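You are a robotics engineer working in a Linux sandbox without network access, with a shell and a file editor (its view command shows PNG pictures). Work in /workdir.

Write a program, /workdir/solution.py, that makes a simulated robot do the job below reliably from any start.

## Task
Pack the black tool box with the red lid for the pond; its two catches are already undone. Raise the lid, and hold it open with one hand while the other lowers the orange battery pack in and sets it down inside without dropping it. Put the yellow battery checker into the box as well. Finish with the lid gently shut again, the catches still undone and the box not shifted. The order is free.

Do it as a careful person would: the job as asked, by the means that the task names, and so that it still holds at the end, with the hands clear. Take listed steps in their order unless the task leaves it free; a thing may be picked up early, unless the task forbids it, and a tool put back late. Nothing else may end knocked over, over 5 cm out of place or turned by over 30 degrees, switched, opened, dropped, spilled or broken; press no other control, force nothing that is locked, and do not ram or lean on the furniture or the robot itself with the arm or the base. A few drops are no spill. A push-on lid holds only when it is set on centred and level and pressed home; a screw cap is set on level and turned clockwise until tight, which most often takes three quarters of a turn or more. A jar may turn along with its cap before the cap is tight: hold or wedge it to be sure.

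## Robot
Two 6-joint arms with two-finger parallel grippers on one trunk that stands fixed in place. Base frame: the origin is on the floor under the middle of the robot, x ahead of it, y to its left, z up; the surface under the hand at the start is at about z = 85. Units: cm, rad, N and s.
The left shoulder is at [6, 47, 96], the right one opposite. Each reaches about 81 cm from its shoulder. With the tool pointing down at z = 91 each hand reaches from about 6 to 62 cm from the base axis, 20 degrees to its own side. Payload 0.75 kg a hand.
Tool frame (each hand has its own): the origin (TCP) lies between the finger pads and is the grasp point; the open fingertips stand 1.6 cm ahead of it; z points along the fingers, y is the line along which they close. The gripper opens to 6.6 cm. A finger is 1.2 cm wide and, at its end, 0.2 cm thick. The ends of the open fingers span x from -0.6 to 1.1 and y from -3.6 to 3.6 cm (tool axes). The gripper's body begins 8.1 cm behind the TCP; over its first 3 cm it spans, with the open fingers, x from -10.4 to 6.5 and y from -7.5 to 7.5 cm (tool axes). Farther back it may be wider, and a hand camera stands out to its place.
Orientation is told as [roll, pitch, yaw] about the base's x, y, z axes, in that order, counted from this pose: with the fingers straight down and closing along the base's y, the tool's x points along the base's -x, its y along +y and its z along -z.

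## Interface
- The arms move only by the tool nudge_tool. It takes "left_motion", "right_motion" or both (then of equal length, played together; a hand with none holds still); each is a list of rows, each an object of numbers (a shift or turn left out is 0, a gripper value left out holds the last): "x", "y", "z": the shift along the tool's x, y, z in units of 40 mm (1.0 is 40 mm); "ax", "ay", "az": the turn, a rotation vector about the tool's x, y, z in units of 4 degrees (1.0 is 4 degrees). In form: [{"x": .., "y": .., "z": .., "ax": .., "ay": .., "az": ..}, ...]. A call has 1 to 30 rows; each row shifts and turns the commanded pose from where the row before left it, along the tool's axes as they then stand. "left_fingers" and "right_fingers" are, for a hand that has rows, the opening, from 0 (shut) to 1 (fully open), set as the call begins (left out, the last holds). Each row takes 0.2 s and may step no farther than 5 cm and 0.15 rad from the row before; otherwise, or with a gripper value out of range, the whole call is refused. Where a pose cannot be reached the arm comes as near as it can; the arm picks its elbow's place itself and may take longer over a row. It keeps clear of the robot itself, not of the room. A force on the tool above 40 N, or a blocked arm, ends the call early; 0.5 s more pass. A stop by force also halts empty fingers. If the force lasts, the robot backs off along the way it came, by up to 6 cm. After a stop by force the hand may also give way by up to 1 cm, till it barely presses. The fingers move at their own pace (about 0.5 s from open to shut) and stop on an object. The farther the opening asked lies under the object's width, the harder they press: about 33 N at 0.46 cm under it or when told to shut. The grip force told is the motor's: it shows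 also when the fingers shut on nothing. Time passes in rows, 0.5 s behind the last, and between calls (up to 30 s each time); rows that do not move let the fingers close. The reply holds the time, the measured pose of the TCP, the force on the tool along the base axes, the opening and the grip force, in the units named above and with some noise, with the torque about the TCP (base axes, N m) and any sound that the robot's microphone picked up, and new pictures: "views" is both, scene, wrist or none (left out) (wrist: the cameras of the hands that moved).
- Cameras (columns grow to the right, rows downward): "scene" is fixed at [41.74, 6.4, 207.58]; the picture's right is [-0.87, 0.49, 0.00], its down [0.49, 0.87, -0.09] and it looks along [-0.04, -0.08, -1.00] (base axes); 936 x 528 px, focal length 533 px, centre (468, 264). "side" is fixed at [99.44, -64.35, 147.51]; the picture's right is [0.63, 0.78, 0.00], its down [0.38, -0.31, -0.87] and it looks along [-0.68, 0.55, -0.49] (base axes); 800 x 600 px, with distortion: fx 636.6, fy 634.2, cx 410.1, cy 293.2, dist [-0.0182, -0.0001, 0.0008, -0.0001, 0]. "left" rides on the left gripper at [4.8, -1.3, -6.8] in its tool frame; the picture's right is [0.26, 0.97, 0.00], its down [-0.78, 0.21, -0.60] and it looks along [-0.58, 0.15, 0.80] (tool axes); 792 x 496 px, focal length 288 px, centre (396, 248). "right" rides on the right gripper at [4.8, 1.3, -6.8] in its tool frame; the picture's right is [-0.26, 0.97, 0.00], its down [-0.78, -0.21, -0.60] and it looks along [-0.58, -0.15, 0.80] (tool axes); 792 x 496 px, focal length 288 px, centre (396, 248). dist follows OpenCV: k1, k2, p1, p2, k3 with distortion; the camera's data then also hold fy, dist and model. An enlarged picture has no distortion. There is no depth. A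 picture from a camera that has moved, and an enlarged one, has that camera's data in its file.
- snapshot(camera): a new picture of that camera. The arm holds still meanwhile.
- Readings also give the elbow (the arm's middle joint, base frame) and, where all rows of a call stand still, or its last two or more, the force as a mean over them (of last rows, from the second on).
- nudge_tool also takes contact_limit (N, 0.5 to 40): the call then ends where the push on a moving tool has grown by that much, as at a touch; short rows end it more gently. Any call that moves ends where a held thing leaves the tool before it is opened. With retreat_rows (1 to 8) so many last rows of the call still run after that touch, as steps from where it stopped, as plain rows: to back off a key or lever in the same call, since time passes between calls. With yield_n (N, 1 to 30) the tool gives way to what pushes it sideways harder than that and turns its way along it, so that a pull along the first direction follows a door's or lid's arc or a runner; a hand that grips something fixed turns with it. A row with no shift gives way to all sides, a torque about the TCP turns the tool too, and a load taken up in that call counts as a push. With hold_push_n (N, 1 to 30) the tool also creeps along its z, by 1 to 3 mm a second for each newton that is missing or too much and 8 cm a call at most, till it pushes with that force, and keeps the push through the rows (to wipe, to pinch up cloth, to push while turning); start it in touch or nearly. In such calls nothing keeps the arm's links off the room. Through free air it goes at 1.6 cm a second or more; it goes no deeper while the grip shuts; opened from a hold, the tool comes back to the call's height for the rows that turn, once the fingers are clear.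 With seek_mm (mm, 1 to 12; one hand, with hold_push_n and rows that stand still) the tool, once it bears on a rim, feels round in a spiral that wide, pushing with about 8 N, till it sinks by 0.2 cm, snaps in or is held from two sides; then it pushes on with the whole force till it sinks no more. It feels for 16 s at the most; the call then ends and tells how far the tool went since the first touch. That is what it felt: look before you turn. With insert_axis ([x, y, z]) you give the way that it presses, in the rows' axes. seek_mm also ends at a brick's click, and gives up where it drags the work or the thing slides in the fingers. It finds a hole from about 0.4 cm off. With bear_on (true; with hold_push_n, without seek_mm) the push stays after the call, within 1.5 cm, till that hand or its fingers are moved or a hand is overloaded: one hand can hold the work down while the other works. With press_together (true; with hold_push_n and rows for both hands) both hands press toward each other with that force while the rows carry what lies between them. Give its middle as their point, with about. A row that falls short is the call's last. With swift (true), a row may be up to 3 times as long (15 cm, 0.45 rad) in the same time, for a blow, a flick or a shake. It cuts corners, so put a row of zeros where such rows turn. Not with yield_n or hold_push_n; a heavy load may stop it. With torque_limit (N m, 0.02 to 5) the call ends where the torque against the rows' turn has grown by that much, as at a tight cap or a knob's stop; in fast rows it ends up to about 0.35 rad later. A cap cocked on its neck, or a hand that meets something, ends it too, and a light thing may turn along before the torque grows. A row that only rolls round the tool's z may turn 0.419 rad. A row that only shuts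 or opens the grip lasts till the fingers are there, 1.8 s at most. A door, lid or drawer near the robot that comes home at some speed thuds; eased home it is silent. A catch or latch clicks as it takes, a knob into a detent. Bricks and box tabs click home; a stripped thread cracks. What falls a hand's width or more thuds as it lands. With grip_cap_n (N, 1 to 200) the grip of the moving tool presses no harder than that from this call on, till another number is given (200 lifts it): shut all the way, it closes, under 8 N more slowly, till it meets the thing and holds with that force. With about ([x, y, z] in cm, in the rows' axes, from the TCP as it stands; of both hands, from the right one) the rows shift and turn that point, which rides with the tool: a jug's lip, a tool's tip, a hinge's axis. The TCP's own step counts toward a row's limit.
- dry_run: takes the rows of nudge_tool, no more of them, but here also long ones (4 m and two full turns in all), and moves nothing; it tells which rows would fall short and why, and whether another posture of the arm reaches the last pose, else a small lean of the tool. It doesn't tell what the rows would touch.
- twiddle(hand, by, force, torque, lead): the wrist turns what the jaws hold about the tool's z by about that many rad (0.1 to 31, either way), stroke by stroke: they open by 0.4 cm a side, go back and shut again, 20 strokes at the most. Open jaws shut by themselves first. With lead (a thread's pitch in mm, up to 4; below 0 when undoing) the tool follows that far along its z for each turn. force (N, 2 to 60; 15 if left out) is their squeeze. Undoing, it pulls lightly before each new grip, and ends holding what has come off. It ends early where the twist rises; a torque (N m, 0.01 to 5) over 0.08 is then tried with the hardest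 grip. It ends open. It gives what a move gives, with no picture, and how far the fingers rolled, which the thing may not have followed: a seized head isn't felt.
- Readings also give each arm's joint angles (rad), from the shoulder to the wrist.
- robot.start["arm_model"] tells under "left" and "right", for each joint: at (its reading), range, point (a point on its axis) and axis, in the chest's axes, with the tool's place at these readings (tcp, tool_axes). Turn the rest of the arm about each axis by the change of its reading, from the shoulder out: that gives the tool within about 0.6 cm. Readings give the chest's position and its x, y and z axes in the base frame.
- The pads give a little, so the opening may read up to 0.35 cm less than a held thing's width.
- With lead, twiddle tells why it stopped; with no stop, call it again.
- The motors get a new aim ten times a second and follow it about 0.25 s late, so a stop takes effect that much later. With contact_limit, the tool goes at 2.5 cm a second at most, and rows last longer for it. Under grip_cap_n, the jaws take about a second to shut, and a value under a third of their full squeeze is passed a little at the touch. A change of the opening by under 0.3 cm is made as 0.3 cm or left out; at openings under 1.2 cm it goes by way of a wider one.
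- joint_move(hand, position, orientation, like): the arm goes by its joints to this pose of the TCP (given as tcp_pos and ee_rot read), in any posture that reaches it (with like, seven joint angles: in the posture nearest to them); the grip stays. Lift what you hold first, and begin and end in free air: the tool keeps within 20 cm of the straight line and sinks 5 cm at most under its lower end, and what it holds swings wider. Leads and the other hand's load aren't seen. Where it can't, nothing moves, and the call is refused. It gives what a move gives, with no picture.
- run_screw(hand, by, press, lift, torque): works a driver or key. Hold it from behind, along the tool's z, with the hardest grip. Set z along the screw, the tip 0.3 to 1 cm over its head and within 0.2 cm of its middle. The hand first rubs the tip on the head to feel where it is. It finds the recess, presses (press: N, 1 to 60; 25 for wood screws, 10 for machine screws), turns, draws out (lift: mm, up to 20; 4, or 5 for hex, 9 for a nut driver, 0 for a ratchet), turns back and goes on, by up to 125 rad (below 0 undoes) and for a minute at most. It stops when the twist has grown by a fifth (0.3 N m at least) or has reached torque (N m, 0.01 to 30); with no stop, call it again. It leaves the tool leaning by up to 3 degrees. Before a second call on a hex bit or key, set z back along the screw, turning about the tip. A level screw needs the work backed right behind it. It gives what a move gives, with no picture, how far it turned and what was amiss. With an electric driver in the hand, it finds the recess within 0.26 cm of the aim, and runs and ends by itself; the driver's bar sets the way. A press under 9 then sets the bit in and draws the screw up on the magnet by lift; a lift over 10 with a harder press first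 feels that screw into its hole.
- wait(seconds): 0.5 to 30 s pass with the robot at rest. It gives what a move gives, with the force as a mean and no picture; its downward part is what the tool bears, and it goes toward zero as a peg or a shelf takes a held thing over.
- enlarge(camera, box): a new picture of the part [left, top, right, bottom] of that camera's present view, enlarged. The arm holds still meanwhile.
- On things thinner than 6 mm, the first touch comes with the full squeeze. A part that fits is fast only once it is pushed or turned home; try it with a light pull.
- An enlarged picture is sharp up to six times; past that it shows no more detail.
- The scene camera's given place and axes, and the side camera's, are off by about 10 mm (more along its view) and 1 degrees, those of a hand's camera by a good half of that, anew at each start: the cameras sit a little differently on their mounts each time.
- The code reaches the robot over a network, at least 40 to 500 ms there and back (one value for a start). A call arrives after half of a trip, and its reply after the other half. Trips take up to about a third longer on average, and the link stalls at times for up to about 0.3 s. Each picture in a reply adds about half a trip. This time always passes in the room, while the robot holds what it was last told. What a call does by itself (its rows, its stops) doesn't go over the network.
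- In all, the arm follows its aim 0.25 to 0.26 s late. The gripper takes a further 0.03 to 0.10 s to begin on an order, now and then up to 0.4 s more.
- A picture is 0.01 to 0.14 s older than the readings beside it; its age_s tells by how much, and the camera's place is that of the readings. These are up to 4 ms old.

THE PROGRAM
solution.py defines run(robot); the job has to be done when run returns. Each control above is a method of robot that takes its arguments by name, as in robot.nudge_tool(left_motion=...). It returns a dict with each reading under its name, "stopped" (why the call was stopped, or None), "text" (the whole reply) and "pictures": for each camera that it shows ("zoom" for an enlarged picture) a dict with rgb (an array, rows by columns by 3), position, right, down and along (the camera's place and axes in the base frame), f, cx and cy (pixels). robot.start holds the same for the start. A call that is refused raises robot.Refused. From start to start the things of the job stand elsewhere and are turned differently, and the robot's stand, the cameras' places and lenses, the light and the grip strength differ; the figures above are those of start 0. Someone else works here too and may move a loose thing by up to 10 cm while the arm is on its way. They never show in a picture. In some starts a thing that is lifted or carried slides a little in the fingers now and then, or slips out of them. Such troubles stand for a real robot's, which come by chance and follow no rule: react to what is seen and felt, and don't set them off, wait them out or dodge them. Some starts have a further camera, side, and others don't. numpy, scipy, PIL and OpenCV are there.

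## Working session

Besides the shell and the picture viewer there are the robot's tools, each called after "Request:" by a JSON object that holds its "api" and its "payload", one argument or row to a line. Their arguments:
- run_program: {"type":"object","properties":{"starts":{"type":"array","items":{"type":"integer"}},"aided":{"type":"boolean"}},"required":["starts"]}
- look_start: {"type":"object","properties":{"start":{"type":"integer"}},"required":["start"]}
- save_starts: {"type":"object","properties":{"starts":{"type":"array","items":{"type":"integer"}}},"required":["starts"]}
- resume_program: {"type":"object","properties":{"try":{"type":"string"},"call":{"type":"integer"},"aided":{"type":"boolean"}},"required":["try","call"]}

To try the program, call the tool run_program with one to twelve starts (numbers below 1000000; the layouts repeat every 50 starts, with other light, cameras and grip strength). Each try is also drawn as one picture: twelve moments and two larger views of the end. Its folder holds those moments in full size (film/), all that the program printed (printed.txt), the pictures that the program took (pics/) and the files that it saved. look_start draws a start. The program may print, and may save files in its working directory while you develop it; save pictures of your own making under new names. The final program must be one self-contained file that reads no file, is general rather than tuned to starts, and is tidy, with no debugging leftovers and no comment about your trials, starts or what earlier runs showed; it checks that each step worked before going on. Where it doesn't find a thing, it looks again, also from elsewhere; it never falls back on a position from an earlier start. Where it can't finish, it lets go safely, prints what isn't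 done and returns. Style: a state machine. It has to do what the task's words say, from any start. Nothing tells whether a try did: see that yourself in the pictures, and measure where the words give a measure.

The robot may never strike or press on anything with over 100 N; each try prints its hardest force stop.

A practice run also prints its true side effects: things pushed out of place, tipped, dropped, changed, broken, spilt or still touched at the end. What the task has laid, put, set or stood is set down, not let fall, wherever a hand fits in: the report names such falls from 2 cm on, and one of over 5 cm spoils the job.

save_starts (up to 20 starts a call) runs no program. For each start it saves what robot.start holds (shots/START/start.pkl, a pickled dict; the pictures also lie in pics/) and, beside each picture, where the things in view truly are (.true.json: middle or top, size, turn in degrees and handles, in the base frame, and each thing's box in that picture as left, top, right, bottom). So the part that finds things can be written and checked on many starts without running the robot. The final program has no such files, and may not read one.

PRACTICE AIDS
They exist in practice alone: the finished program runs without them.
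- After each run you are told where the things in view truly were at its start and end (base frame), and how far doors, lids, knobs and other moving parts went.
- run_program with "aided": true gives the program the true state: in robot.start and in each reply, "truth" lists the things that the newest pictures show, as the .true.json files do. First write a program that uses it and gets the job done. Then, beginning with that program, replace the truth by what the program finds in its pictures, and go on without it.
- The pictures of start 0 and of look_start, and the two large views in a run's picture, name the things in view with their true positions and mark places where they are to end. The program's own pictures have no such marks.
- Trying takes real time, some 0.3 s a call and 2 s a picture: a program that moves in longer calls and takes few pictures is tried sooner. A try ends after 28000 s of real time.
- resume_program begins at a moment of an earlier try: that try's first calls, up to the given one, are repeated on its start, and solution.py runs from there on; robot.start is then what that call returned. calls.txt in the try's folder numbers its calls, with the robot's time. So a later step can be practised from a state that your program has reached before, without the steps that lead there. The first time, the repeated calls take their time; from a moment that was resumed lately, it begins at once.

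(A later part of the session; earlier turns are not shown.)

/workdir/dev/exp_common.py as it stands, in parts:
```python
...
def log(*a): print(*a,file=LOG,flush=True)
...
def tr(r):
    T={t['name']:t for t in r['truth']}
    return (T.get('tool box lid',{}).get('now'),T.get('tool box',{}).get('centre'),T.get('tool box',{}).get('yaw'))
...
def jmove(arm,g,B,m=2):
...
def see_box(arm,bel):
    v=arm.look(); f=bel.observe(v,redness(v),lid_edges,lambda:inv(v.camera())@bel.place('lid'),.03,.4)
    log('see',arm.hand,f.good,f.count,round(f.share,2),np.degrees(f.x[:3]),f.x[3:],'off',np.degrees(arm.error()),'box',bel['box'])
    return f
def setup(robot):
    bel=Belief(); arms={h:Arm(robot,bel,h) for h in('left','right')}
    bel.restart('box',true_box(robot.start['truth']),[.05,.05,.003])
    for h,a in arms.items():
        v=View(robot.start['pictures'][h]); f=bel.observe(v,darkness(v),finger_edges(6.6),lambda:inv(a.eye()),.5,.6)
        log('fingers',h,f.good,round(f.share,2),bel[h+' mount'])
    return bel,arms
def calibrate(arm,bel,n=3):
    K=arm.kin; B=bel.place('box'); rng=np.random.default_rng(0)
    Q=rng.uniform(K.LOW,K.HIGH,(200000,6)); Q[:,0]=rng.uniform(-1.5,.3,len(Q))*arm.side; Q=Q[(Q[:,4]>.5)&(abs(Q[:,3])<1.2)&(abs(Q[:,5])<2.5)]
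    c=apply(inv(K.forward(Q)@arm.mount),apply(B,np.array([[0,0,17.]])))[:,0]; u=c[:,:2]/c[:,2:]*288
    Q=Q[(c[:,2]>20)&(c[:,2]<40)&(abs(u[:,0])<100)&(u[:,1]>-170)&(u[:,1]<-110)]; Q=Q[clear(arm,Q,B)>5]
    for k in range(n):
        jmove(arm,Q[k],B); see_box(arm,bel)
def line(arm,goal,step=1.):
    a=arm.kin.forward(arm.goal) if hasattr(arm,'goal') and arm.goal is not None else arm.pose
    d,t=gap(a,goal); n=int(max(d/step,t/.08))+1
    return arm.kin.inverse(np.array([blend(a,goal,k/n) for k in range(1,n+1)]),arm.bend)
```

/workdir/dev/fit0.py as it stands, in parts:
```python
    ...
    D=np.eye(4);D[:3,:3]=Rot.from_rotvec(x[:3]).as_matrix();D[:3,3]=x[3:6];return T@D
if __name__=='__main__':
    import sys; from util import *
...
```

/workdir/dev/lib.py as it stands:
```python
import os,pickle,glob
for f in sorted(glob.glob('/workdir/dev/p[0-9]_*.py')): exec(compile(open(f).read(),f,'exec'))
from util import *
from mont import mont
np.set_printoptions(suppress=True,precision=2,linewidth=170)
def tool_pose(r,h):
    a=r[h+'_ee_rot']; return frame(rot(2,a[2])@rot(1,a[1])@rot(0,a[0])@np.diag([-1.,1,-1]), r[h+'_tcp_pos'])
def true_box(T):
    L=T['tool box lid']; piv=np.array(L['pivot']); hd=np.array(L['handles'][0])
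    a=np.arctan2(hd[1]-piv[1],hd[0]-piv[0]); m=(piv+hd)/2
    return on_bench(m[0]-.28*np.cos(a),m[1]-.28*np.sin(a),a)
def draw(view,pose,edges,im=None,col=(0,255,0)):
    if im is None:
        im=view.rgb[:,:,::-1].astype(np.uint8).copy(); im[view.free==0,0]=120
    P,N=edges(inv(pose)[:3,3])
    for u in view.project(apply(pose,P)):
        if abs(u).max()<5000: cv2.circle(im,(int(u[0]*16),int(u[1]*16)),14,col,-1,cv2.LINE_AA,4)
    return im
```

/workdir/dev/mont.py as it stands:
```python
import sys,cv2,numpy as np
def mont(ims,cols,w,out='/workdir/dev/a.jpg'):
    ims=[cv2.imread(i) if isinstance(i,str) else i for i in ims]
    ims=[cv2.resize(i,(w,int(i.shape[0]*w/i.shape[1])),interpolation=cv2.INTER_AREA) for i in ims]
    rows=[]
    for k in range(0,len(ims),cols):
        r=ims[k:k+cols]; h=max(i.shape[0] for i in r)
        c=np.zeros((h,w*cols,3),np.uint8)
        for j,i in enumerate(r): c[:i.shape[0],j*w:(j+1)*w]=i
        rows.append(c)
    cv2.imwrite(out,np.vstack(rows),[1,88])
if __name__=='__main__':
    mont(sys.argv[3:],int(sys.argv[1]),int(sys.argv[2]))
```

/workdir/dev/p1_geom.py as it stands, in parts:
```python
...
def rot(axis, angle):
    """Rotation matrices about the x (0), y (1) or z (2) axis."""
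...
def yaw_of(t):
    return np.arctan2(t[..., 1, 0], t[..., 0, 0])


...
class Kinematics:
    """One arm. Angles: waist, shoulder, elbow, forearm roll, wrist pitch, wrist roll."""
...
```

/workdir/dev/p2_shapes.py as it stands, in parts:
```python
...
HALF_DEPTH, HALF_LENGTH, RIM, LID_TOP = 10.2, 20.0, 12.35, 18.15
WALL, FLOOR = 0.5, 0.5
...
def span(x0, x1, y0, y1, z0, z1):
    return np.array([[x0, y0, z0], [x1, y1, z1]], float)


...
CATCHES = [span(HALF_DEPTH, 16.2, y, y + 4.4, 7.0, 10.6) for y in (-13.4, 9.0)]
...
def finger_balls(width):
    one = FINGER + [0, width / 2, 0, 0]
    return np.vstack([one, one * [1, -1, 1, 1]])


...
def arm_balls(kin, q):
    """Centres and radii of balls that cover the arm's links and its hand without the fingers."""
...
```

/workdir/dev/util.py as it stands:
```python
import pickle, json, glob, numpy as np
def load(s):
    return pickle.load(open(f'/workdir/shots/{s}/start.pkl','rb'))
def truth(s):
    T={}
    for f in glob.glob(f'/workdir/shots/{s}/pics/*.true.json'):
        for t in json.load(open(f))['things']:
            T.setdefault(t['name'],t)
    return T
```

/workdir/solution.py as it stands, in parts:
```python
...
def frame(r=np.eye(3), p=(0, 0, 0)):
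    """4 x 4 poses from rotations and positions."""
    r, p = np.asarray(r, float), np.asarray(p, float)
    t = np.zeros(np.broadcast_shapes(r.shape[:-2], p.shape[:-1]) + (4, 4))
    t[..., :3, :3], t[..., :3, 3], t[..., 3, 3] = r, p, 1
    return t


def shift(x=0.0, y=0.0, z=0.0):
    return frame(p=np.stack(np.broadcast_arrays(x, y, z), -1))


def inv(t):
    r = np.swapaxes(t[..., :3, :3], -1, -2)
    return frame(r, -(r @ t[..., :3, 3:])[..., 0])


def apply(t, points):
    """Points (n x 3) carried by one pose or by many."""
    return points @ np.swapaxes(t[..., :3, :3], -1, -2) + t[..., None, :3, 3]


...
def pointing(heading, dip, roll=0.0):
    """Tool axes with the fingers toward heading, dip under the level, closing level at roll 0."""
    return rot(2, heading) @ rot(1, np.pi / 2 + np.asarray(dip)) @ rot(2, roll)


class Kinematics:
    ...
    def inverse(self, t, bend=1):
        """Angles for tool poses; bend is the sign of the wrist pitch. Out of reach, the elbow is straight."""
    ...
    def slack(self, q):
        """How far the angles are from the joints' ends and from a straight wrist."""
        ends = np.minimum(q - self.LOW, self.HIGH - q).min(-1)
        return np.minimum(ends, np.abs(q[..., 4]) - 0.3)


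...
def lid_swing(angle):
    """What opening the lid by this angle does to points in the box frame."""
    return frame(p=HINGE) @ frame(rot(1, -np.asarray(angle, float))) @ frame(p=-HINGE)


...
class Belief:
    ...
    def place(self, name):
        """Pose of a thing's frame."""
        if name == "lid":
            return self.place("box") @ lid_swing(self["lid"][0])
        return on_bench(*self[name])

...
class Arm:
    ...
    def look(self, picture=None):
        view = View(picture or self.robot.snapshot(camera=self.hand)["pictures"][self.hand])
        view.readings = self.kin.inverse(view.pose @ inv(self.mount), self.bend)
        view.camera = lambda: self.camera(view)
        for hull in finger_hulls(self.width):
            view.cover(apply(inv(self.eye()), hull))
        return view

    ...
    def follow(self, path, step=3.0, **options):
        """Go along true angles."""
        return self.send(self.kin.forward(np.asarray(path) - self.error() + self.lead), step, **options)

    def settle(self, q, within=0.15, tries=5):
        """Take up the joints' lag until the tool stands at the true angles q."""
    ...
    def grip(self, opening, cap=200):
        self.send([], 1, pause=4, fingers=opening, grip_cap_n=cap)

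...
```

```bash
cd /workdir/runs/006_start0; grep -v '^-\?[0-9]* [03][.0-9]* -\?[0-9.]*$' log.txt; ls pics/*.png; python3 ../../dev/mont.py 2 750 pics/*zoom.png
```

```text
fingers left True 0.94 [ 0.    0.   -0.    0.08 -0.53  0.12]
fingers right True 0.92 [ 0.01  0.   -0.    0.14  0.12  0.23]
see right True 149 0.74 [ 2.81  1.22 -3.77] [ 0.09  0.04 -0.5 ] off [ 1.47 -0.12  0.13 -0.83  0.02 -3.64] box [ 43.28 -10.41   0.05]
see right True 100 0.62 [-0.72  1.15  0.11] [-0.64 -0.29 -1.22] off [ 1.12 -0.8  -0.14 -0.59 -0.35 -3.83] box [ 43.28 -10.41   0.05]
see right True 85 0.75 [ 0.46 -0.    0.77] [-0.5   0.67  0.33] off [ 0.8  -0.29  0.09 -1.08 -0.3  -3.56] box [ 43.28 -10.41   0.05]
see right True 104 0.76 [-0.21  0.14  0.25] [-0.52  0.08  0.26] off [ 0.49 -0.    0.02 -0.82 -0.7  -4.05] box [ 43.29 -10.4    0.05]
at (np.float64(0.13181312568617767), np.float64(0.003276042718694501)) [ 0.05 -2.09  0.19  0.37 -0.4  -0.03]
see right True 93 0.76 [ 0.3  -0.14 -0.05] [-0.02  0.22 -0.03] off [ 0.46  0.03 -0.27 -0.94 -0.29 -3.98] box [ 43.28 -10.41   0.05]
at [ 0.   -0.   -0.    0.02  0.01 -0.14]
width 1.74 (-0.0, [43.6, -10.4, 91.1], 92.0) [10.4  7.4  1.3]
10 None (6.6, [43.4, -10.6, 91.1], 92.0) ang 7.4 dr -0.15 dy -0.32 F [21.81 14.7   6.1 ] 1.7
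20 None (16.3, [43.2, -10.7, 91.1], 92.0) ang 18.2 dr -0.14 dy -0.37 F [19.23 13.02  4.6 ] 1.7
30 None (26.5, [43.2, -10.7, 91.1], 92.0) ang 28.6 dr -0.06 dy -0.39 F [15.53 13.09  4.1 ] 1.7
40 None (36.9, [43.2, -10.7, 91.1], 92.0) ang 38.9 dr 0.15 dy -0.38 F [13.78 14.17  5.9 ] 1.7
50 None (47.1, [43.1, -10.7, 91.1], 92.0) ang 48.8 dr 0.33 dy -0.43 F [11.02 15.1   5.7 ] 1.7
60 None (57.4, [43.1, -10.8, 91.1], 92.0) ang 58.8 dr 0.41 dy -0.47 F [ 9.15 11.69  4.6 ] 1.7
70 None (67.6, [43.1, -10.8, 91.1], 92.0) ang 68.6 dr 0.5 dy -0.45 F [ 5.67 10.05  3.4 ] 1.7
80 None (77.1, [43.0, -10.9, 91.1], 93.0) ang 77.9 dr 0.73 dy -0.59 F [1.6  4.33 5.8 ] 1.7
90 None (86.6, [43.0, -10.9, 91.1], 93.0) ang 86.9 dr 0.74 dy -0.54 F [-2.34  1.31  8.4 ] 1.7
100 None (96.3, [43.2, -10.9, 91.1], 93.0) ang 95.7 dr 0.73 dy -0.54 F [-3.15  3.35  7.7 ] 1.7
90 None (91.2, [43.6, -10.7, 91.1], 93.0) ang 89.3 dr 0.34 dy -0.53 F [-7.67 -1.24 -4.8 ] 1.63
80 None (81.5, [43.6, -10.7, 91.1], 93.0) ang 79.8 dr 0.4 dy -0.54 F [-4.09  0.39 -4.4 ] 1.63
70 None (71.5, [43.6, -10.7, 91.1], 93.0) ang 70.1 dr 0.38 dy -0.58 F [-4.25  1.1  -2.1 ] 1.63
60 None (61.7, [43.6, -10.8, 91.1], 93.0) ang 61.1 dr 0.33 dy -0.66 F [-4.04 -5.02 -4.8 ] 1.63
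50 None (51.9, [43.4, -10.9, 91.1], 93.0) ang 52.2 dr 0.29 dy -0.72 F [-7.86 -7.64 -7.7 ] 1.63
40 None (41.3, [43.4, -10.9, 91.1], 93.0) ang 42.2 dr 0.22 dy -0.65 F [ -8.3   -8.42 -11.5 ] 1.63
30 None (31.6, [43.4, -10.9, 91.1], 93.0) ang 32.8 dr 0.09 dy -0.6 F [-10.01  -8.64 -12.2 ] 1.63
20 None (21.7, [43.4, -10.9, 91.1], 93.0) ang 23.3 dr 0.01 dy -0.48 F [-12.99 -10.21 -13.5 ] 1.63
10 None (11.3, [43.4, -10.9, 91.1], 93.0) ang 13.0 dr -0.08 dy -0.47 F [-16.4  -10.35 -17.  ] 1.63
released (-0.0, [43.4, -10.9, 91.1], 93.0) w: [15.2, -39.8, 124.28]
right joints allow a turn about the tool's z of: [3.84, -2.094]
chest position: [-0.0, 0.02, 95.98]
chest axes: [[1.0, 0.0, 0.0], [0.0, 1.0, 0.0], [0.0, 0.0, 1.0]]
heard: thud
(-0.0, [43.4, -10.9, 91.1], 93.0)
pics/000_left.png
pics/000_right.png
pics/000_scene.png
pics/000_side.png
pics/002_right.png
pics/005_right.png
pics/009_right.png
pics/013_right.png
pics/020_right.png
pics/039_zoom.png
pics/040_zoom.png
```

View /workdir/dev/a.jpg

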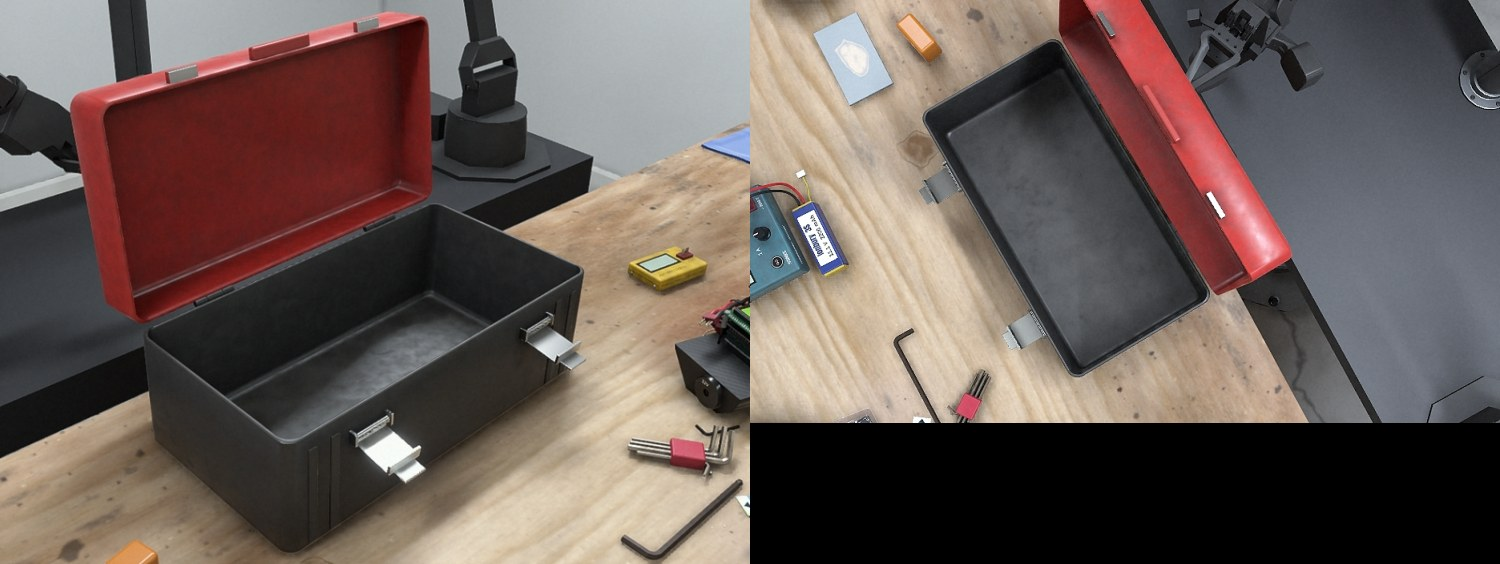

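```bash
cd /workdir/dev; cat > exp2.py <<'E'
def run(robot):
    bel,arms=setup(robot); arm=arms['left']; K=arm.kin
    calibrate(arm,bel); B=bel.place('box')
    def P(ang,x,z,gam,dip,roll,y=0):
        tip=apply(lid_swing(np.radians(ang)),np.array([[x,y,z]]))[0]
        return B@frame(pointing(np.pi-np.radians(gam),np.radians(dip),np.radians(roll)),tip)@shift(-.3,0,-1.6)
    for roll in (0,90,-90,180):
        log(roll,K.inverse(P(0,10.5,11.3,30,5,roll)),K.inverse(P(60,7,12.4,30,5,roll)))
    roll=90
    if K.slack(K.inverse(P(0,10.5,11.3,30,5,-90)))>K.slack(K.inverse(P(0,10.5,11.3,30,5,90))): roll=-90
    arm.grip(0)
    pre=P(0,17,11.3,30,5,roll)
    jmove(arm,K.inverse(P(0,19,19,30,15,roll)),B,1); arm.follow(line(arm,pre),2); arm.settle(K.inverse(pre)); see_box(arm,bel); B=bel.place('box')
    g=P(0,12,11.3,30,5,roll); arm.follow(line(arm,g),1); arm.settle(K.inverse(g)); see_box(arm,bel); B=bel.place('box')
    def go(*a,settle=True,pic=False):
        g=P(*a,roll); s=arm.follow(line(arm,g,.5),.6)
        if settle: arm.settle(K.inverse(g))
        tip=apply(inv(B)@arm.pose,np.array([[.3,0,1.6]]))[0]; t=tr(arm.reply)
        log(a,s,t,'tip in lid',apply(inv(lid_swing(np.radians(t[0]))),tip[None])[0],'lead',np.degrees(arm.lead),'F',arm.force,'thud' in arm.reply['text'])
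        if pic: arm.look()
    go(0,10.55,11.3,30,5,pic=True)
    go(0,10.55,12.4,30,5)
    go(3,10.55,12.2,30,5)
    go(7,10.55,12.2,30,5,pic=True)
    go(9,9.5,12.0,30,5)
    go(11,8.5,11.8,30,5,pic=True)
    go(15,7.5,11.8,30,5)
    for a in (25,35,45): go(a,7.5,12.4,30,5)
    go(50,8,13,30,5,pic=True)
    for a in (40,30,20,11): go(a,7.5,12.4,30,5)
    go(8,9.5,12.0,30,5)
    go(6,10.55,12.2,30,5)
    go(2,10.55,12.2,30,5)
    go(0,10.55,11.3,30,5)
    go(7,10.55,12.2,30,5)
    go(11,8.5,11.8,30,5)
    go(25,7.5,12.4,30,5)
    go(50,8,13,30,5)
    for a in range(54,82,3): go(a,8,13,30,5)
    r=robot.wait(seconds=3); log(tr(r)); robot.snapshot(camera='side')
E
cat p[1-5]_*.py exp_common.py exp2.py > ../solution.py
```

```text
(no output)
```

Request:
{"api": "run_program", "payload": {
  "starts": [10],
  "aided": true
}}

```text
start 10: the program ran to its end; ended at 228 s after 159 calls; force stops 0; side effects: none; picture: runs/007_start10/film.png
truly, at the start (base frame, cm): tool box lid middle [40.6, -0.4, 101.7], turned to -0.0 degrees (shut 0.0, open 105.0); radio battery pack middle [50.9, -28.1, 87.5], turned 12.0 degrees; tool box middle [40.4, -0.4, 91.1], turned -89.0 degrees; battery checker middle [40.1, 28.6, 86.5], turned -123.0 degrees; vice jaw middle [28.0, -67.0, 92.0], slid to 0.0 (shut 0.0, open 8.0); vice screw bar middle [20.5, -67.0, 89.6], turned to 0.0 degrees (shut 0.0, open 200.0); right tool box catch middle [28.1, -11.7, 93.7], turned to 100.0 degrees (shut 0.0, open 100.0); hull end cap middle [58.5, 55.0, 85.8], turned -90.0 degrees; brass nut middle [60.2, -54.6, 86.6], turned 2.0 degrees; left tool box catch middle [28.0, 10.7, 93.7], turned to 100.0 degrees (shut 0.0, open 100.0); deck hatch plate middle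 [60.0, -41.0, 85.3], turned -90.0 degrees; steel parts dish middle [60.0, -58.0, 87.1], turned -90.0 degrees; brass nut middle [62.2, -55.0, 86.6], turned -90.0 degrees; rudder push rod middle [69.6, 43.4, 95.9], slid to -0.0 (shut 0.0, open 0.7); tray power lead middle [61.2, 25.5, 92.1], turned to 0.0 degrees (shut 0.0, open -25.0); rudder servo wheel middle [65.8, 29.3, 95.4], turned to 0.0 degrees (shut 0.0, open 45.0)
truly, at the end (base frame, cm): tool box lid middle [45.4, -0.5, 101.7], turned to -0.0 degrees (shut 0.0, open 105.0); radio battery pack middle [50.9, -28.1, 87.5], turned 12.0 degrees; tool box middle [45.2, -0.5, 91.1], turned -91.0 degrees; battery checker middle [40.1, 28.6, 86.5], turned -123.0 degrees; left tool box catch middle [33.0, 10.9, 93.7], turned to 100.0 degrees (shut 0.0, open 100.0); right tool box catch middle [32.7, -11.5, 93.7], turned to 100.0 degrees (shut 0.0, open 100.0); vice jaw middle [28.0, -67.0, 92.0], slid to 0.0 (shut 0.0, open 8.0); vice screw bar middle [20.5, -67.0, 89.6], turned to 0.0 degrees (shut 0.0, open 200.0); tray power lead middle [61.2, 25.5, 92.1], turned to 0.0 degrees (shut 0.0, open -25.0); small steel hex key middle [65.9, 11.7, 86.6], turned -54.0 degrees; tiny steel hex key middle [67.8, 8.9, 85.7], turned -54.0 degrees; medium steel hex key middle [66.3, 11.6, 86.7], turned -54.0 degrees; hex key holder middle [67.8, 11.1, 85.7], turned -54.0 degrees; large steel hex key middle [66.8, 11.4, 86.5], turned -54.0 degrees; long ball-end hex key middle [71.7, 4.8, 85.3], turned -90.0 degrees; rudder servo wheel middle [65.8, 29.3, 95.4], turned to 0.0 degrees (shut 0.0, open 45.0)
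truly, parts that move: tool box lid turns from 0 (shut) to 105 (open) degrees: -0 at the start, -0 to 42.8 on the way, -0 at the end; vice jaw slides from 0 (shut) to 80 (open) mm: 0 at the start, 0 to 0 on the way, 0 at the end; vice screw bar turns from 0 (shut) to 200 (open) degrees: 0 at the start, 0 to 0 on the way, 0 at the end; right tool box catch turns from 0 (shut) to 100 (open) degrees: 100 at the start, 100 to 100 on the way, 100 at the end; left tool box catch turns from 0 (shut) to 100 (open) degrees: 100 at the start, 100 to 100 on the way, 100 at the end; rudder push rod slides from 0 (shut) to 7 (open) mm: -0 at the start, -0 to -0 on the way, -0 at the end; tray power lead turns from 0 (shut) to -25 (open) degrees: 0 at the start, 0 to 0 on the way, 0 at the end; rudder servo wheel turns from 0 (shut) to 45 (open) degrees: 0 at the start, 0 to 0 on the way, 0 at the end
```

```bash
cd /workdir/runs/007_start10; cut -c1-175 log.txt; ls pics/*.png; python3 ../../dev/mont.py 3 520 $(ls pics/*left.png | tail -6)
```

```text
fingers left True 0.93 [ 0.   -0.   -0.01 -0.26 -0.14 -0.5 ]
fingers right True 0.91 [-0.   -0.   -0.01 -0.22  0.03  0.33]
see left True 97 0.71 [ 4.5   1.86 -1.62] [-0.45  2.19  3.2 ] off [-1.1  -0.14  0.61  4.22 -0.44 -3.15] box [40.84 -0.39 -3.13]
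see left True 144 0.81 [-0.99 -0.02 -0.01] [ 0.13 -1.12 -0.37] off [-1.28  0.26  0.29  3.58 -1.1  -3.2 ] box [40.84 -0.39 -3.13]
see left True 191 0.89 [-0.59 -0.1  -0.21] [-0.04 -0.35 -0.46] off [-1.44  0.03 -0.03  3.87 -0.82 -3.55] box [40.84 -0.4  -3.13]
0 [-1.42  0.41  2.01  2.05  1.08 -2.51] [-1.12  0.22  1.66  1.86  0.63 -1.99]
90 [-1.42  0.43  2.    2.05  1.08 -0.95] [-1.12  0.23  1.66  1.87  0.64 -0.42]
-90 [-1.41  0.42  2.02  2.06  1.08  2.18] [-1.11  0.22  1.68  1.88  0.63  2.71]
180 [-1.42  0.43  2.01  2.06  1.09  0.61] [-1.12  0.22  1.68  1.89  0.64  1.13]
see left False 22 0.56 [-0.03 -0.21  0.09] [-0.02 -0.08 -0.21] off [-1.35  0.13  0.07  3.94 -0.71 -3.42] box [40.84 -0.4  -3.13]
see left True 31 0.91 [ 0.5  -0.38  0.59] [-0.24 -0.13 -0.13] off [-1.64  0.01  0.26  4.25 -0.75 -2.96] box [40.85 -0.4  -3.13]
(0, 10.55, 11.3, 30, 5) None (-0.0, [40.9, -0.4, 91.1], -90.0) tip in lid [10.44  0.11 11.4 ] lead [ 0.61 -0.25 -0.13 -0.4  -0.23  0.04] F [-1.5 -7.8  1.7] False
(0, 10.55, 12.4, 30, 5) None (1.2, [41.0, -0.4, 91.1], -90.0) tip in lid [10.55 -0.08 11.98] lead [-0.32 -2.3  -0.9   0.02  0.13  0.31] F [  1.3   1.6 -10.8] False
(3, 10.55, 12.2, 30, 5) None (4.1, [41.0, -0.5, 91.1], -90.0) tip in lid [10.66  0.15 12.27] lead [ 0.38 -2.02 -0.89 -0.19 -0.03  0.2 ] F [-3.2 -0.8 -7.1] False
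(7, 10.55, 12.2, 30, 5) None (7.6, [41.2, -0.4, 91.1], -90.0) tip in lid [10.43  0.02 12.29] lead [ 0.93 -1.81 -0.81 -0.19 -0.25  0.1 ] F [-5.8 -0.8 -6.9] False
(9, 9.5, 12.0, 30, 5) None (7.8, [42.4, -0.5, 91.1], -90.0) tip in lid [ 9.37  0.   12.42] lead [ 0.41 -1.49 -0.96 -0.01 -0.6  -0.13] F [-3.6  8.5 -5.9] False
(11, 8.5, 11.8, 30, 5) None (8.8, [43.2, -0.6, 91.1], -90.0) tip in lid [ 8.44  0.03 12.57] lead [ 0.83 -1.51 -1.04 -0.27 -0.03  0.46] F [-4.   1.8 -4.2] False
(15, 7.5, 11.8, 30, 5) None (11.7, [44.4, -0.6, 91.1], -90.0) tip in lid [ 7.39 -0.12 13.12] lead [ 0.02 -2.31 -0.19 -0.31 -0.16  0.11] F [ 4.8 -8.9 -5.7] False
(25, 7.5, 12.4, 30, 5) None (21.5, [44.4, -0.6, 91.1], -90.0) tip in lid [ 7.56  0.02 13.78] lead [ 0.24 -1.67 -0.04 -0.27  0.23  0.08] F [  3.8 -12.1  -0.5] False
(35, 7.5, 12.4, 30, 5) None (28.8, [44.5, -0.6, 91.1], -90.0) tip in lid [ 7.38  0.06 14.23] lead [ 0.82 -2.07 -0.97 -0.67 -0.25  0.41] F [-3.8 -0.3 -9.5] False
(45, 7.5, 12.4, 30, 5) None (38.0, [44.6, -0.6, 91.1], -91.0) tip in lid [ 7.47 -0.11 14.84] lead [ 0.99 -1.14  0.28 -0.63  0.1  -0.11] F [  0.2 -11.6   1.8] False
(50, 8, 13, 30, 5) None (42.2, [45.1, -0.5, 91.1], -91.0) tip in lid [ 7.82  0.08 15.5 ] lead [ 0.24 -1.5   0.15 -0.14 -0.11 -0.3 ] F [  3.9 -12.7  -0.1] False
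(40, 7.5, 12.4, 30, 5) None (32.3, [45.1, -0.5, 91.1], -91.0) tip in lid [ 7.34  0.08 14.82] lead [ 0.54 -0.12 -1.05  0.22 -0.06 -0.49] F [-6.2 14.1 -3.3] False
(30, 7.5, 12.4, 30, 5) None (23.8, [45.1, -0.5, 91.1], -91.0) tip in lid [ 7.49  0.08 14.3 ] lead [-0.11 -0.09  0.23  0.19  0.46 -0.51] F [ 1.3 -1.7  4.5] False
(20, 7.5, 12.4, 30, 5) None (-0.0, [45.2, -0.5, 91.1], -91.0) tip in lid [ 6.5   0.03 18.58] lead [-0.01  0.1   0.09  0.1   0.34 -0.53] F [-0.3  0.3  4.8] False
(11, 7.5, 12.4, 30, 5) None (-0.0, [45.2, -0.5, 91.1], -91.0) tip in lid [ 7.18 -0.12 15.43] lead [-0.14 -1.32 -0.05 -0.56  0.15 -0.27] F [ 1.8  0.  -4. ] False
(8, 9.5, 12.0, 30, 5) None (-0.0, [45.2, -0.5, 91.1], -91.0) tip in lid [ 9.35 -0.11 14.67] lead [-0.01 -0.06 -0.37 -0.2  -0.17 -0.34] F [-3.2 13.1  2.6] False
(6, 10.55, 12.2, 30, 5) None (-0.0, [45.2, -0.5, 91.1], -91.0) tip in lid [10.39 -0.09 14.41] lead [-0.13 -0.07  0.22 -0.43  0.18 -0.37] F [ 2.5 -1.4  5.6] False
(2, 10.55, 12.2, 30, 5) None (-0.0, [45.2, -0.5, 91.1], -91.0) tip in lid [10.6  -0.   12.88] lead [-0.16 -0.07  0.27  0.15  0.02 -0.66] F [ 0.9 -4.7  3.6] False
(0, 10.55, 11.3, 30, 5) None (-0.0, [45.2, -0.5, 91.1], -91.0) tip in lid [10.57  0.04 11.1 ] lead [-0.23 -0.82 -0.49 -0.34 -0.29 -0.31] F [ 0.   1.1 -4.9] False
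(7, 10.55, 12.2, 30, 5) None (-0.0, [45.2, -0.5, 91.1], -91.0) tip in lid [10.52  0.08 14.75] lead [ 0.05 -2.11 -0.53 -0.16 -0.5  -0.2 ] F [ -1.2   2.1 -10.2] False
(11, 8.5, 11.8, 30, 5) None (-0.0, [45.2, -0.5, 91.1], -91.0) tip in lid [ 8.2  -0.03 15.86] lead [-0.09 -0.26  0.2  -0.24 -0.17 -0.22] F [ 0.9 -2.4  5. ] False
(25, 7.5, 12.4, 30, 5) None (-0.0, [45.2, -0.5, 91.1], -91.0) tip in lid [ 5.91  0.04 20.06] lead [ 0.24 -2.06 -0.73 -0.06 -0.58 -0.21] F [ 0.4  2.2 -8.5] False
(50, 8, 13, 30, 5) None (-0.0, [45.2, -0.5, 91.1], -91.0) tip in lid [ 1.02  0.04 27.3 ] lead [ 0.33 -1.04  0.17  0.33 -0.51 -0.45] F [ 3.1 -9.   2.4] False
(54, 8, 13, 30, 5) None (-0.0, [45.2, -0.5, 91.1], -91.0) tip in lid [-0.14  0.02 27.83] lead [ 0.26  0.26 -0.76 -0.13 -0.13 -0.2 ] F [-5.3 11.   0.7] False
(57, 8, 13, 30, 5) None (-0.0, [45.2, -0.5, 91.1], -91.0) tip in lid [-0.82  0.01 28.32] lead [ 0.26  0.26 -0.76 -0.13 -0.13 -0.2 ] F [-8.3 14.5 -3. ] False
(60, 8, 13, 30, 5) None (-0.0, [45.2, -0.5, 91.1], -91.0) tip in lid [-1.76  0.03 28.8 ] lead [ 0.26  0.26 -0.76 -0.13 -0.13 -0.2 ] F [-8.8 13.9 -3.9] False
(63, 8, 13, 30, 5) None (-0.0, [45.2, -0.5, 91.1], -91.0) tip in lid [-2.58  0.06 29.23] lead [ 0.26  0.26 -0.76 -0.13 -0.13 -0.2 ] F [-9.1 14.6 -3.5] False
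(66, 8, 13, 30, 5) None (-0.0, [45.2, -0.5, 91.1], -91.0) tip in lid [-3.56 -0.01 29.59] lead [ 0.26  0.26 -0.76 -0.13 -0.13 -0.2 ] F [-9.7 14.4 -4.2] False
(69, 8, 13, 30, 5) None (-0.0, [45.2, -0.5, 91.1], -91.0) tip in lid [-4.45  0.12 29.81] lead [ 0.16 -1.73 -0.2   0.87 -0.17 -1.23] F [ 3.3 -7.  -4. ] False
(72, 8, 13, 30, 5) None (-0.0, [45.2, -0.5, 91.1], -91.0) tip in lid [-5.4   0.06 30.31] lead [ 0.41 -0.01  0.41  0.49 -0.39 -0.74] F [ 0.6 -4.3  6. ] False
(75, 8, 13, 30, 5) None (-0.0, [45.2, -0.5, 91.1], -91.0) tip in lid [-6.35  0.01 30.47] lead [ 0.41 -0.1   0.42  0.43 -0.29 -0.73] F [ 2.8 -4.4  3.7] False
(78, 8, 13, 30, 5) None (-0.0, [45.2, -0.5, 91.1], -91.0) tip in lid [-7.4  -0.03 30.65] lead [ 0.44  0.06 -0.4   0.8  -0.37 -1.16] F [-11.3  12.8  -2.9] False
(81, 8, 13, 30, 5) None (-0.0, [45.2, -0.5, 91.1], -91.0) tip in lid [-8.29  0.06 30.71] lead [ 0.44  0.08 -0.39  0.29 -0.68 -0.66] F [-10.3  11.3  -3.2] False
(-0.0, [45.2, -0.5, 91.1], -91.0)
pics/000_left.png
pics/000_right.png
pics/000_scene.png
pics/000_side.png
pics/003_left.png
pics/007_left.png
pics/010_left.png
pics/017_left.png
pics/023_left.png
pics/031_left.png
pics/054_left.png
pics/064_left.png
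pics/097_left.png
pics/190_side.png
```

```bash
cd /workdir/runs/007_start10; python3 ../../dev/mont.py 2 650 pics/023_left.png pics/031_left.png pics/054_left.png pics/097_left.png
```

```text
(no output)
```

View /workdir/dev/a.jpg

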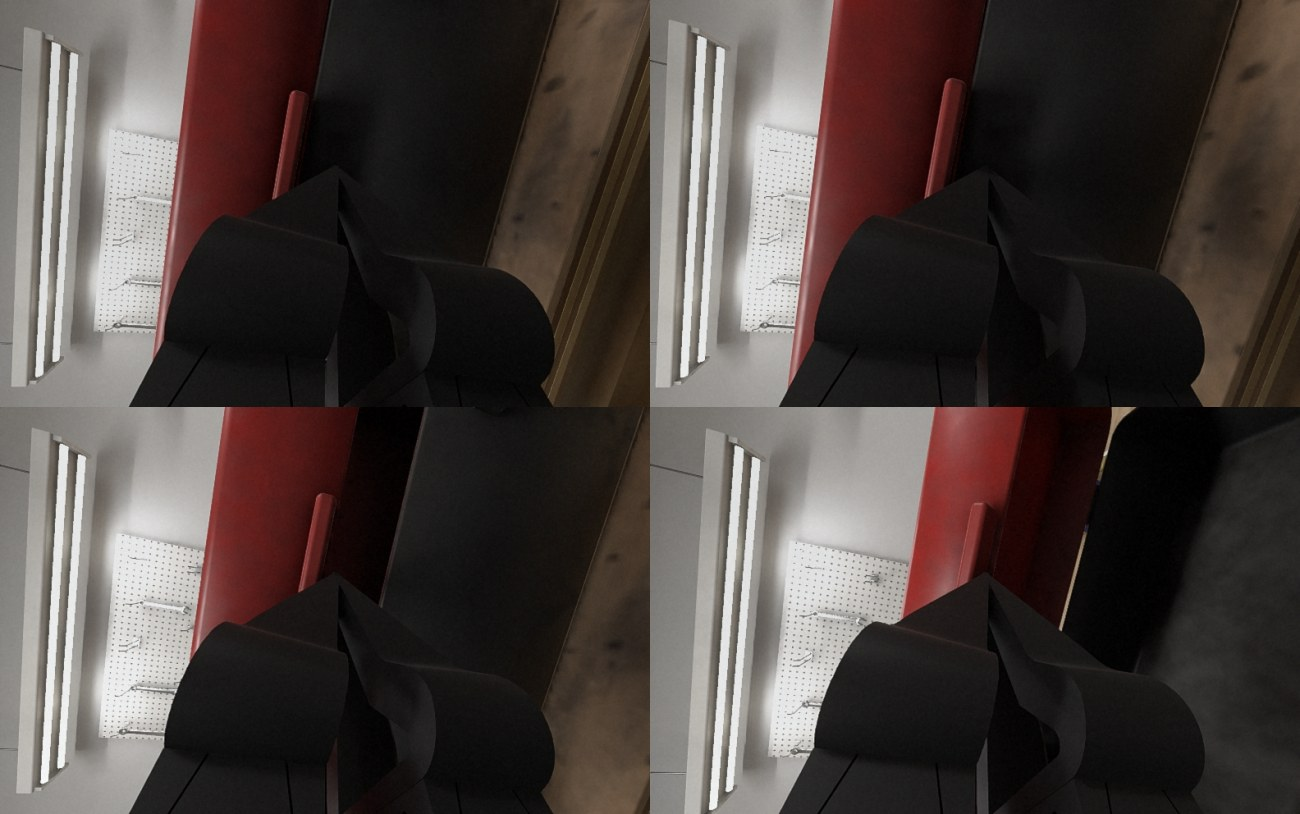

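```bash
cd /workdir/dev; cat > an5.py <<'E'
from lib import *
import sys,time
def shell(p,z0,z1,plate):
    d=np.abs(p[...,:2])-[HALF_DEPTH,HALF_LENGTH]
    ring=np.linalg.norm(np.maximum(d,0),axis=-1)+np.minimum(d.max(-1),0)
    side=np.abs(ring+WALL/2)-WALL/2; up=np.abs(p[...,2]-(z0+z1)/2)-(z1-z0)/2
    f=lambda a,b:np.hypot(np.maximum(a,0),np.maximum(b,0))+np.minimum(np.maximum(a,b),0)
    r=f(side,up)
    return r if plate is None else np.minimum(r,f(ring,np.abs(p[...,2]-plate)-.25))
def blk(p,b):
    d=np.abs(p-b.mean(0))-(b[1]-b[0])/2
    return np.linalg.norm(np.maximum(d,0),axis=-1)+np.minimum(d.max(-1),0)
def boxdist(c,B,th):
    p=apply(inv(B),c); p[...,1]=abs(p[...,1]); l=apply(inv(lid_swing(th)),p)
    return np.minimum.reduce([shell(p,0,RIM,None),blk(p,CATCHES[1]),shell(l,12.4,LID_TOP,LID_TOP-.25),blk(l,span(9.9,11.75,-13,13,12.5,13.7)),blk(l,span(-1,1,-8,7.2,18,21.3))])
def cem(score,lo,hi,n=1500,its=12,seed=0,modes=4):
    rng=np.random.default_rng(seed); lo=np.array(lo,float);hi=np.array(hi,float)
    X=rng.uniform(lo,hi,(n,len(lo))); s=score(X); o=np.argsort(-s)[:30]; X,s=X[o],s[o]
    for it in range(its):
        sg=.15*.8**it
        C=np.clip(X[:,None]+sg*(hi-lo)*rng.normal(size=(len(X),240//len(X),len(lo)))*(rng.random((len(X),240//len(X),len(lo)))<.5),lo,hi)
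        sc=score(C.reshape(-1,len(lo))).reshape(len(X),-1); k=sc.argmax(1); b=sc.max(1)>s
        X[b]=C[np.arange(len(X)),k][b]; s[b]=sc.max(1)[b]
        o=np.argsort(-s)[:max(2,int(len(X)*.75))]; X,s=X[o],s[o]
    return X[0],s[0]
def place(K,B,th,size):
    held=np.array([[x,y,z] for x in(-size[0]/2,size[0]/2) for y in(-size[1]/2,size[1]/2) for z in(0,size[2])]); gz=max(size[2]-1.5,2.2)
    fb=finger_balls(size[1]+1.5)
    def sc(X):
        x,y,hd,tilt,dx1,dy1,dh1,dt1,dx2,dy2,dh2,dt2=X.T[:,:,None]
        s=np.array([0,3,6,9,12,15,18.])[None]; a=np.minimum(s/8,1); b=np.maximum(s-8,0)/10
        T=B@frame(pointing(hd+a*dh1+b*dh2,np.pi/2-tilt-a*dt1-b*dt2),np.stack([x+a*dx1+b*dx2,y+a*dy1+b*dy2,.5+gz+s*.8+0*x],-1))
        H=apply(T@inv(frame(pointing(0*hd,np.pi/2-tilt),[0,0,gz])),held)
        q=K.inverse(T); c,r=arm_balls(K,q); c=np.concatenate([c,apply(T,fb[:,:3]),H],-2); r=np.r_[r,fb[:,3],np.zeros(8)]
        d=(boxdist(c,B,th)-r).min(-1).min(-1)
        return np.minimum(np.minimum(d,10*K.slack(q).min(-1)+1.5),1.5+10*(.8-abs(np.diff(q,axis=1)).max((1,2))))
    return cem(sc,[-7,-16,-3.2,-.7,-6,-6,-.5,-.4,-10,-10,-.5,-.4],[7,16,3.2,.7,6,6,.5,.4,10,10,.5,.4],its=14)
def maxlip(K,B,side):
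    best=0
    for g in np.radians([-45,-30,0,30,45]):
        for roll in(90,-90):
            for bend in (1,-1):
                G=frame(pointing(np.pi+g,0,np.radians(roll)),[10.7,2*np.sign(g),13.1])@shift(z=-1.6)
                th=np.arange(0,101,2.5); q=K.inverse(B@lid_swing(np.radians(th))@G,bend); ok=np.cumprod(K.slack(q)>0).sum()
                best=max(best,th[ok-1] if ok else 0)
    return best
def maxbar(K,B,sig):
    best=0
    for tau in np.radians(np.arange(-60,61,10)):
      for sg in np.radians(sig):
        for roll in(0,180):
            for bend in (1,-1):
                G=frame(rot(1,sg)@pointing(np.pi/2,np.pi/2-tau,np.radians(roll)),[0,-4*np.sign(tau),20.6])
                th=np.arange(0,101,2.5); q=K.inverse(B@lid_swing(np.radians(th))@G,bend); ok=np.cumprod(K.slack(q)>0).sum()
                best=max(best,th[ok-1] if ok else 0)
    return best
if __name__=='__main__':
  for s in [10,5,7,18,21,28,30,0,8,37,34,9,17,13,25]:
    st=load(s);B=true_box(truth(s)); o=f'{s} {B[:2,3]} {np.degrees(yaw_of(B)):.0f}'
    for h,size in(('left',(8.4,5.2,3)),('right',(5.8,2.8,5.1))):
        K=Kinematics(st,h)
        o+=f' | {h} lip {maxlip(K,B,0):.0f} bar {maxbar(K,B,[0]):.0f}/{maxbar(K,B,[-25,25]):.0f} place '+' '.join('%.1f'%place(K,B,np.radians(t),size)[1] for t in(45,55,65,80,100))
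    print(o,flush=True)
E
time python3 an5.py
```

```text
10 [40.83 -0.4 ] -179 | left lip 62 bar 35/42 place 0.3 0.8 2.3 2.8 2.9 | right lip 62 bar 35/42 place 0.8 1.6 2.6 3.3 3.6
5 [36.92  4.32] -166 | left lip 88 bar 100/100 place 0.2 1.0 2.3 2.5 2.9 | right lip 60 bar 20/30 place 0.8 1.1 2.2 3.6 3.6
7 [44.22 -2.63] 164 | left lip 45 bar 5/15 place 0.0 0.8 2.3 2.4 2.4 | right lip 75 bar 55/60 place 0.1 1.8 2.2 3.5 3.6
18 [ 42.93 -12.43] 175 | left lip 45 bar 0/10 place -0.8 0.7 1.8 2.4 2.4 | right lip 72 bar 50/58 place 1.0 1.8 2.4 3.6 3.6
21 [41.57 -0.66] -161 | left lip 75 bar 70/80 place 1.4 0.8 2.2 2.8 2.8 | right lip 62 bar 12/22 place 1.0 1.7 2.6 3.5 3.6
28 [51.03 -0.  ] 180 | left lip 52 bar 8/18 place 0.4 0.8 1.9 2.7 2.6 | right lip 52 bar 8/18 place 0.5 1.1 2.6 3.4 3.4
30 [47.33 -2.7 ] -170 | left lip 62 bar 25/32 place -0.1 0.8 2.1 2.4 2.8 | right lip 48 bar 10/20 place 0.8 1.5 2.4 3.3 3.5
0 [ 43.27 -10.41] 3 | left lip 0 bar 100/100 place -1.3 -0.4 -0.2 1.5 2.0 | right lip 0 bar 100/100 place -1.0 -0.7 -0.5 0.4 1.7
8 [37.77  8.36] 7 | left lip 100 bar 100/100 place -1.2 -0.5 -0.0 2.0 2.8 | right lip 0 bar 100/100 place -0.9 -0.7 0.5 1.5 2.4
37 [32.83  2.28] 15 | left lip 100 bar 100/100 place -0.8 0.1 1.3 2.4 2.8 | right lip 0 bar 100/100 place -0.9 -0.6 -0.2 1.2 2.2
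34 [43.42 -3.9 ] -10 | left lip 0 bar 100/100 place -1.2 -0.8 -0.6 0.1 1.1 | right lip 0 bar 100/100 place -0.8 -0.3 1.3 2.6 3.6
9 [43.07 -3.67] -84 | left lip 0 bar 0/100 place -1.2 -1.2 -1.0 -0.7 0.1 | right lip 65 bar 30/38 place 0.9 1.3 2.3 3.5 3.6
17 [41.99 -0.47] -88 | left lip 0 bar 100/100 place -1.1 -1.1 -0.8 -0.5 0.3 | right lip 48 bar 18/25 place 1.0 2.0 2.2 3.5 3.6
13 [ 39.42 -18.33] 83 | left lip 28 bar 0/0 place -1.2 -1.1 -1.0 -1.0 -1.0 | right lip 0 bar 100/100 place -0.9 -0.6 -0.6 -0.4 0.7
25 [42.4  -4.53] 100 | left lip 55 bar 0/5 place 0.2 1.3 1.9 2.6 2.6 | right lip 0 bar 100/100 place -0.8 -0.3 -0.1 1.3 2.9
real	2m33.548s
user	2m28.135s
sys	0m4.035s
```

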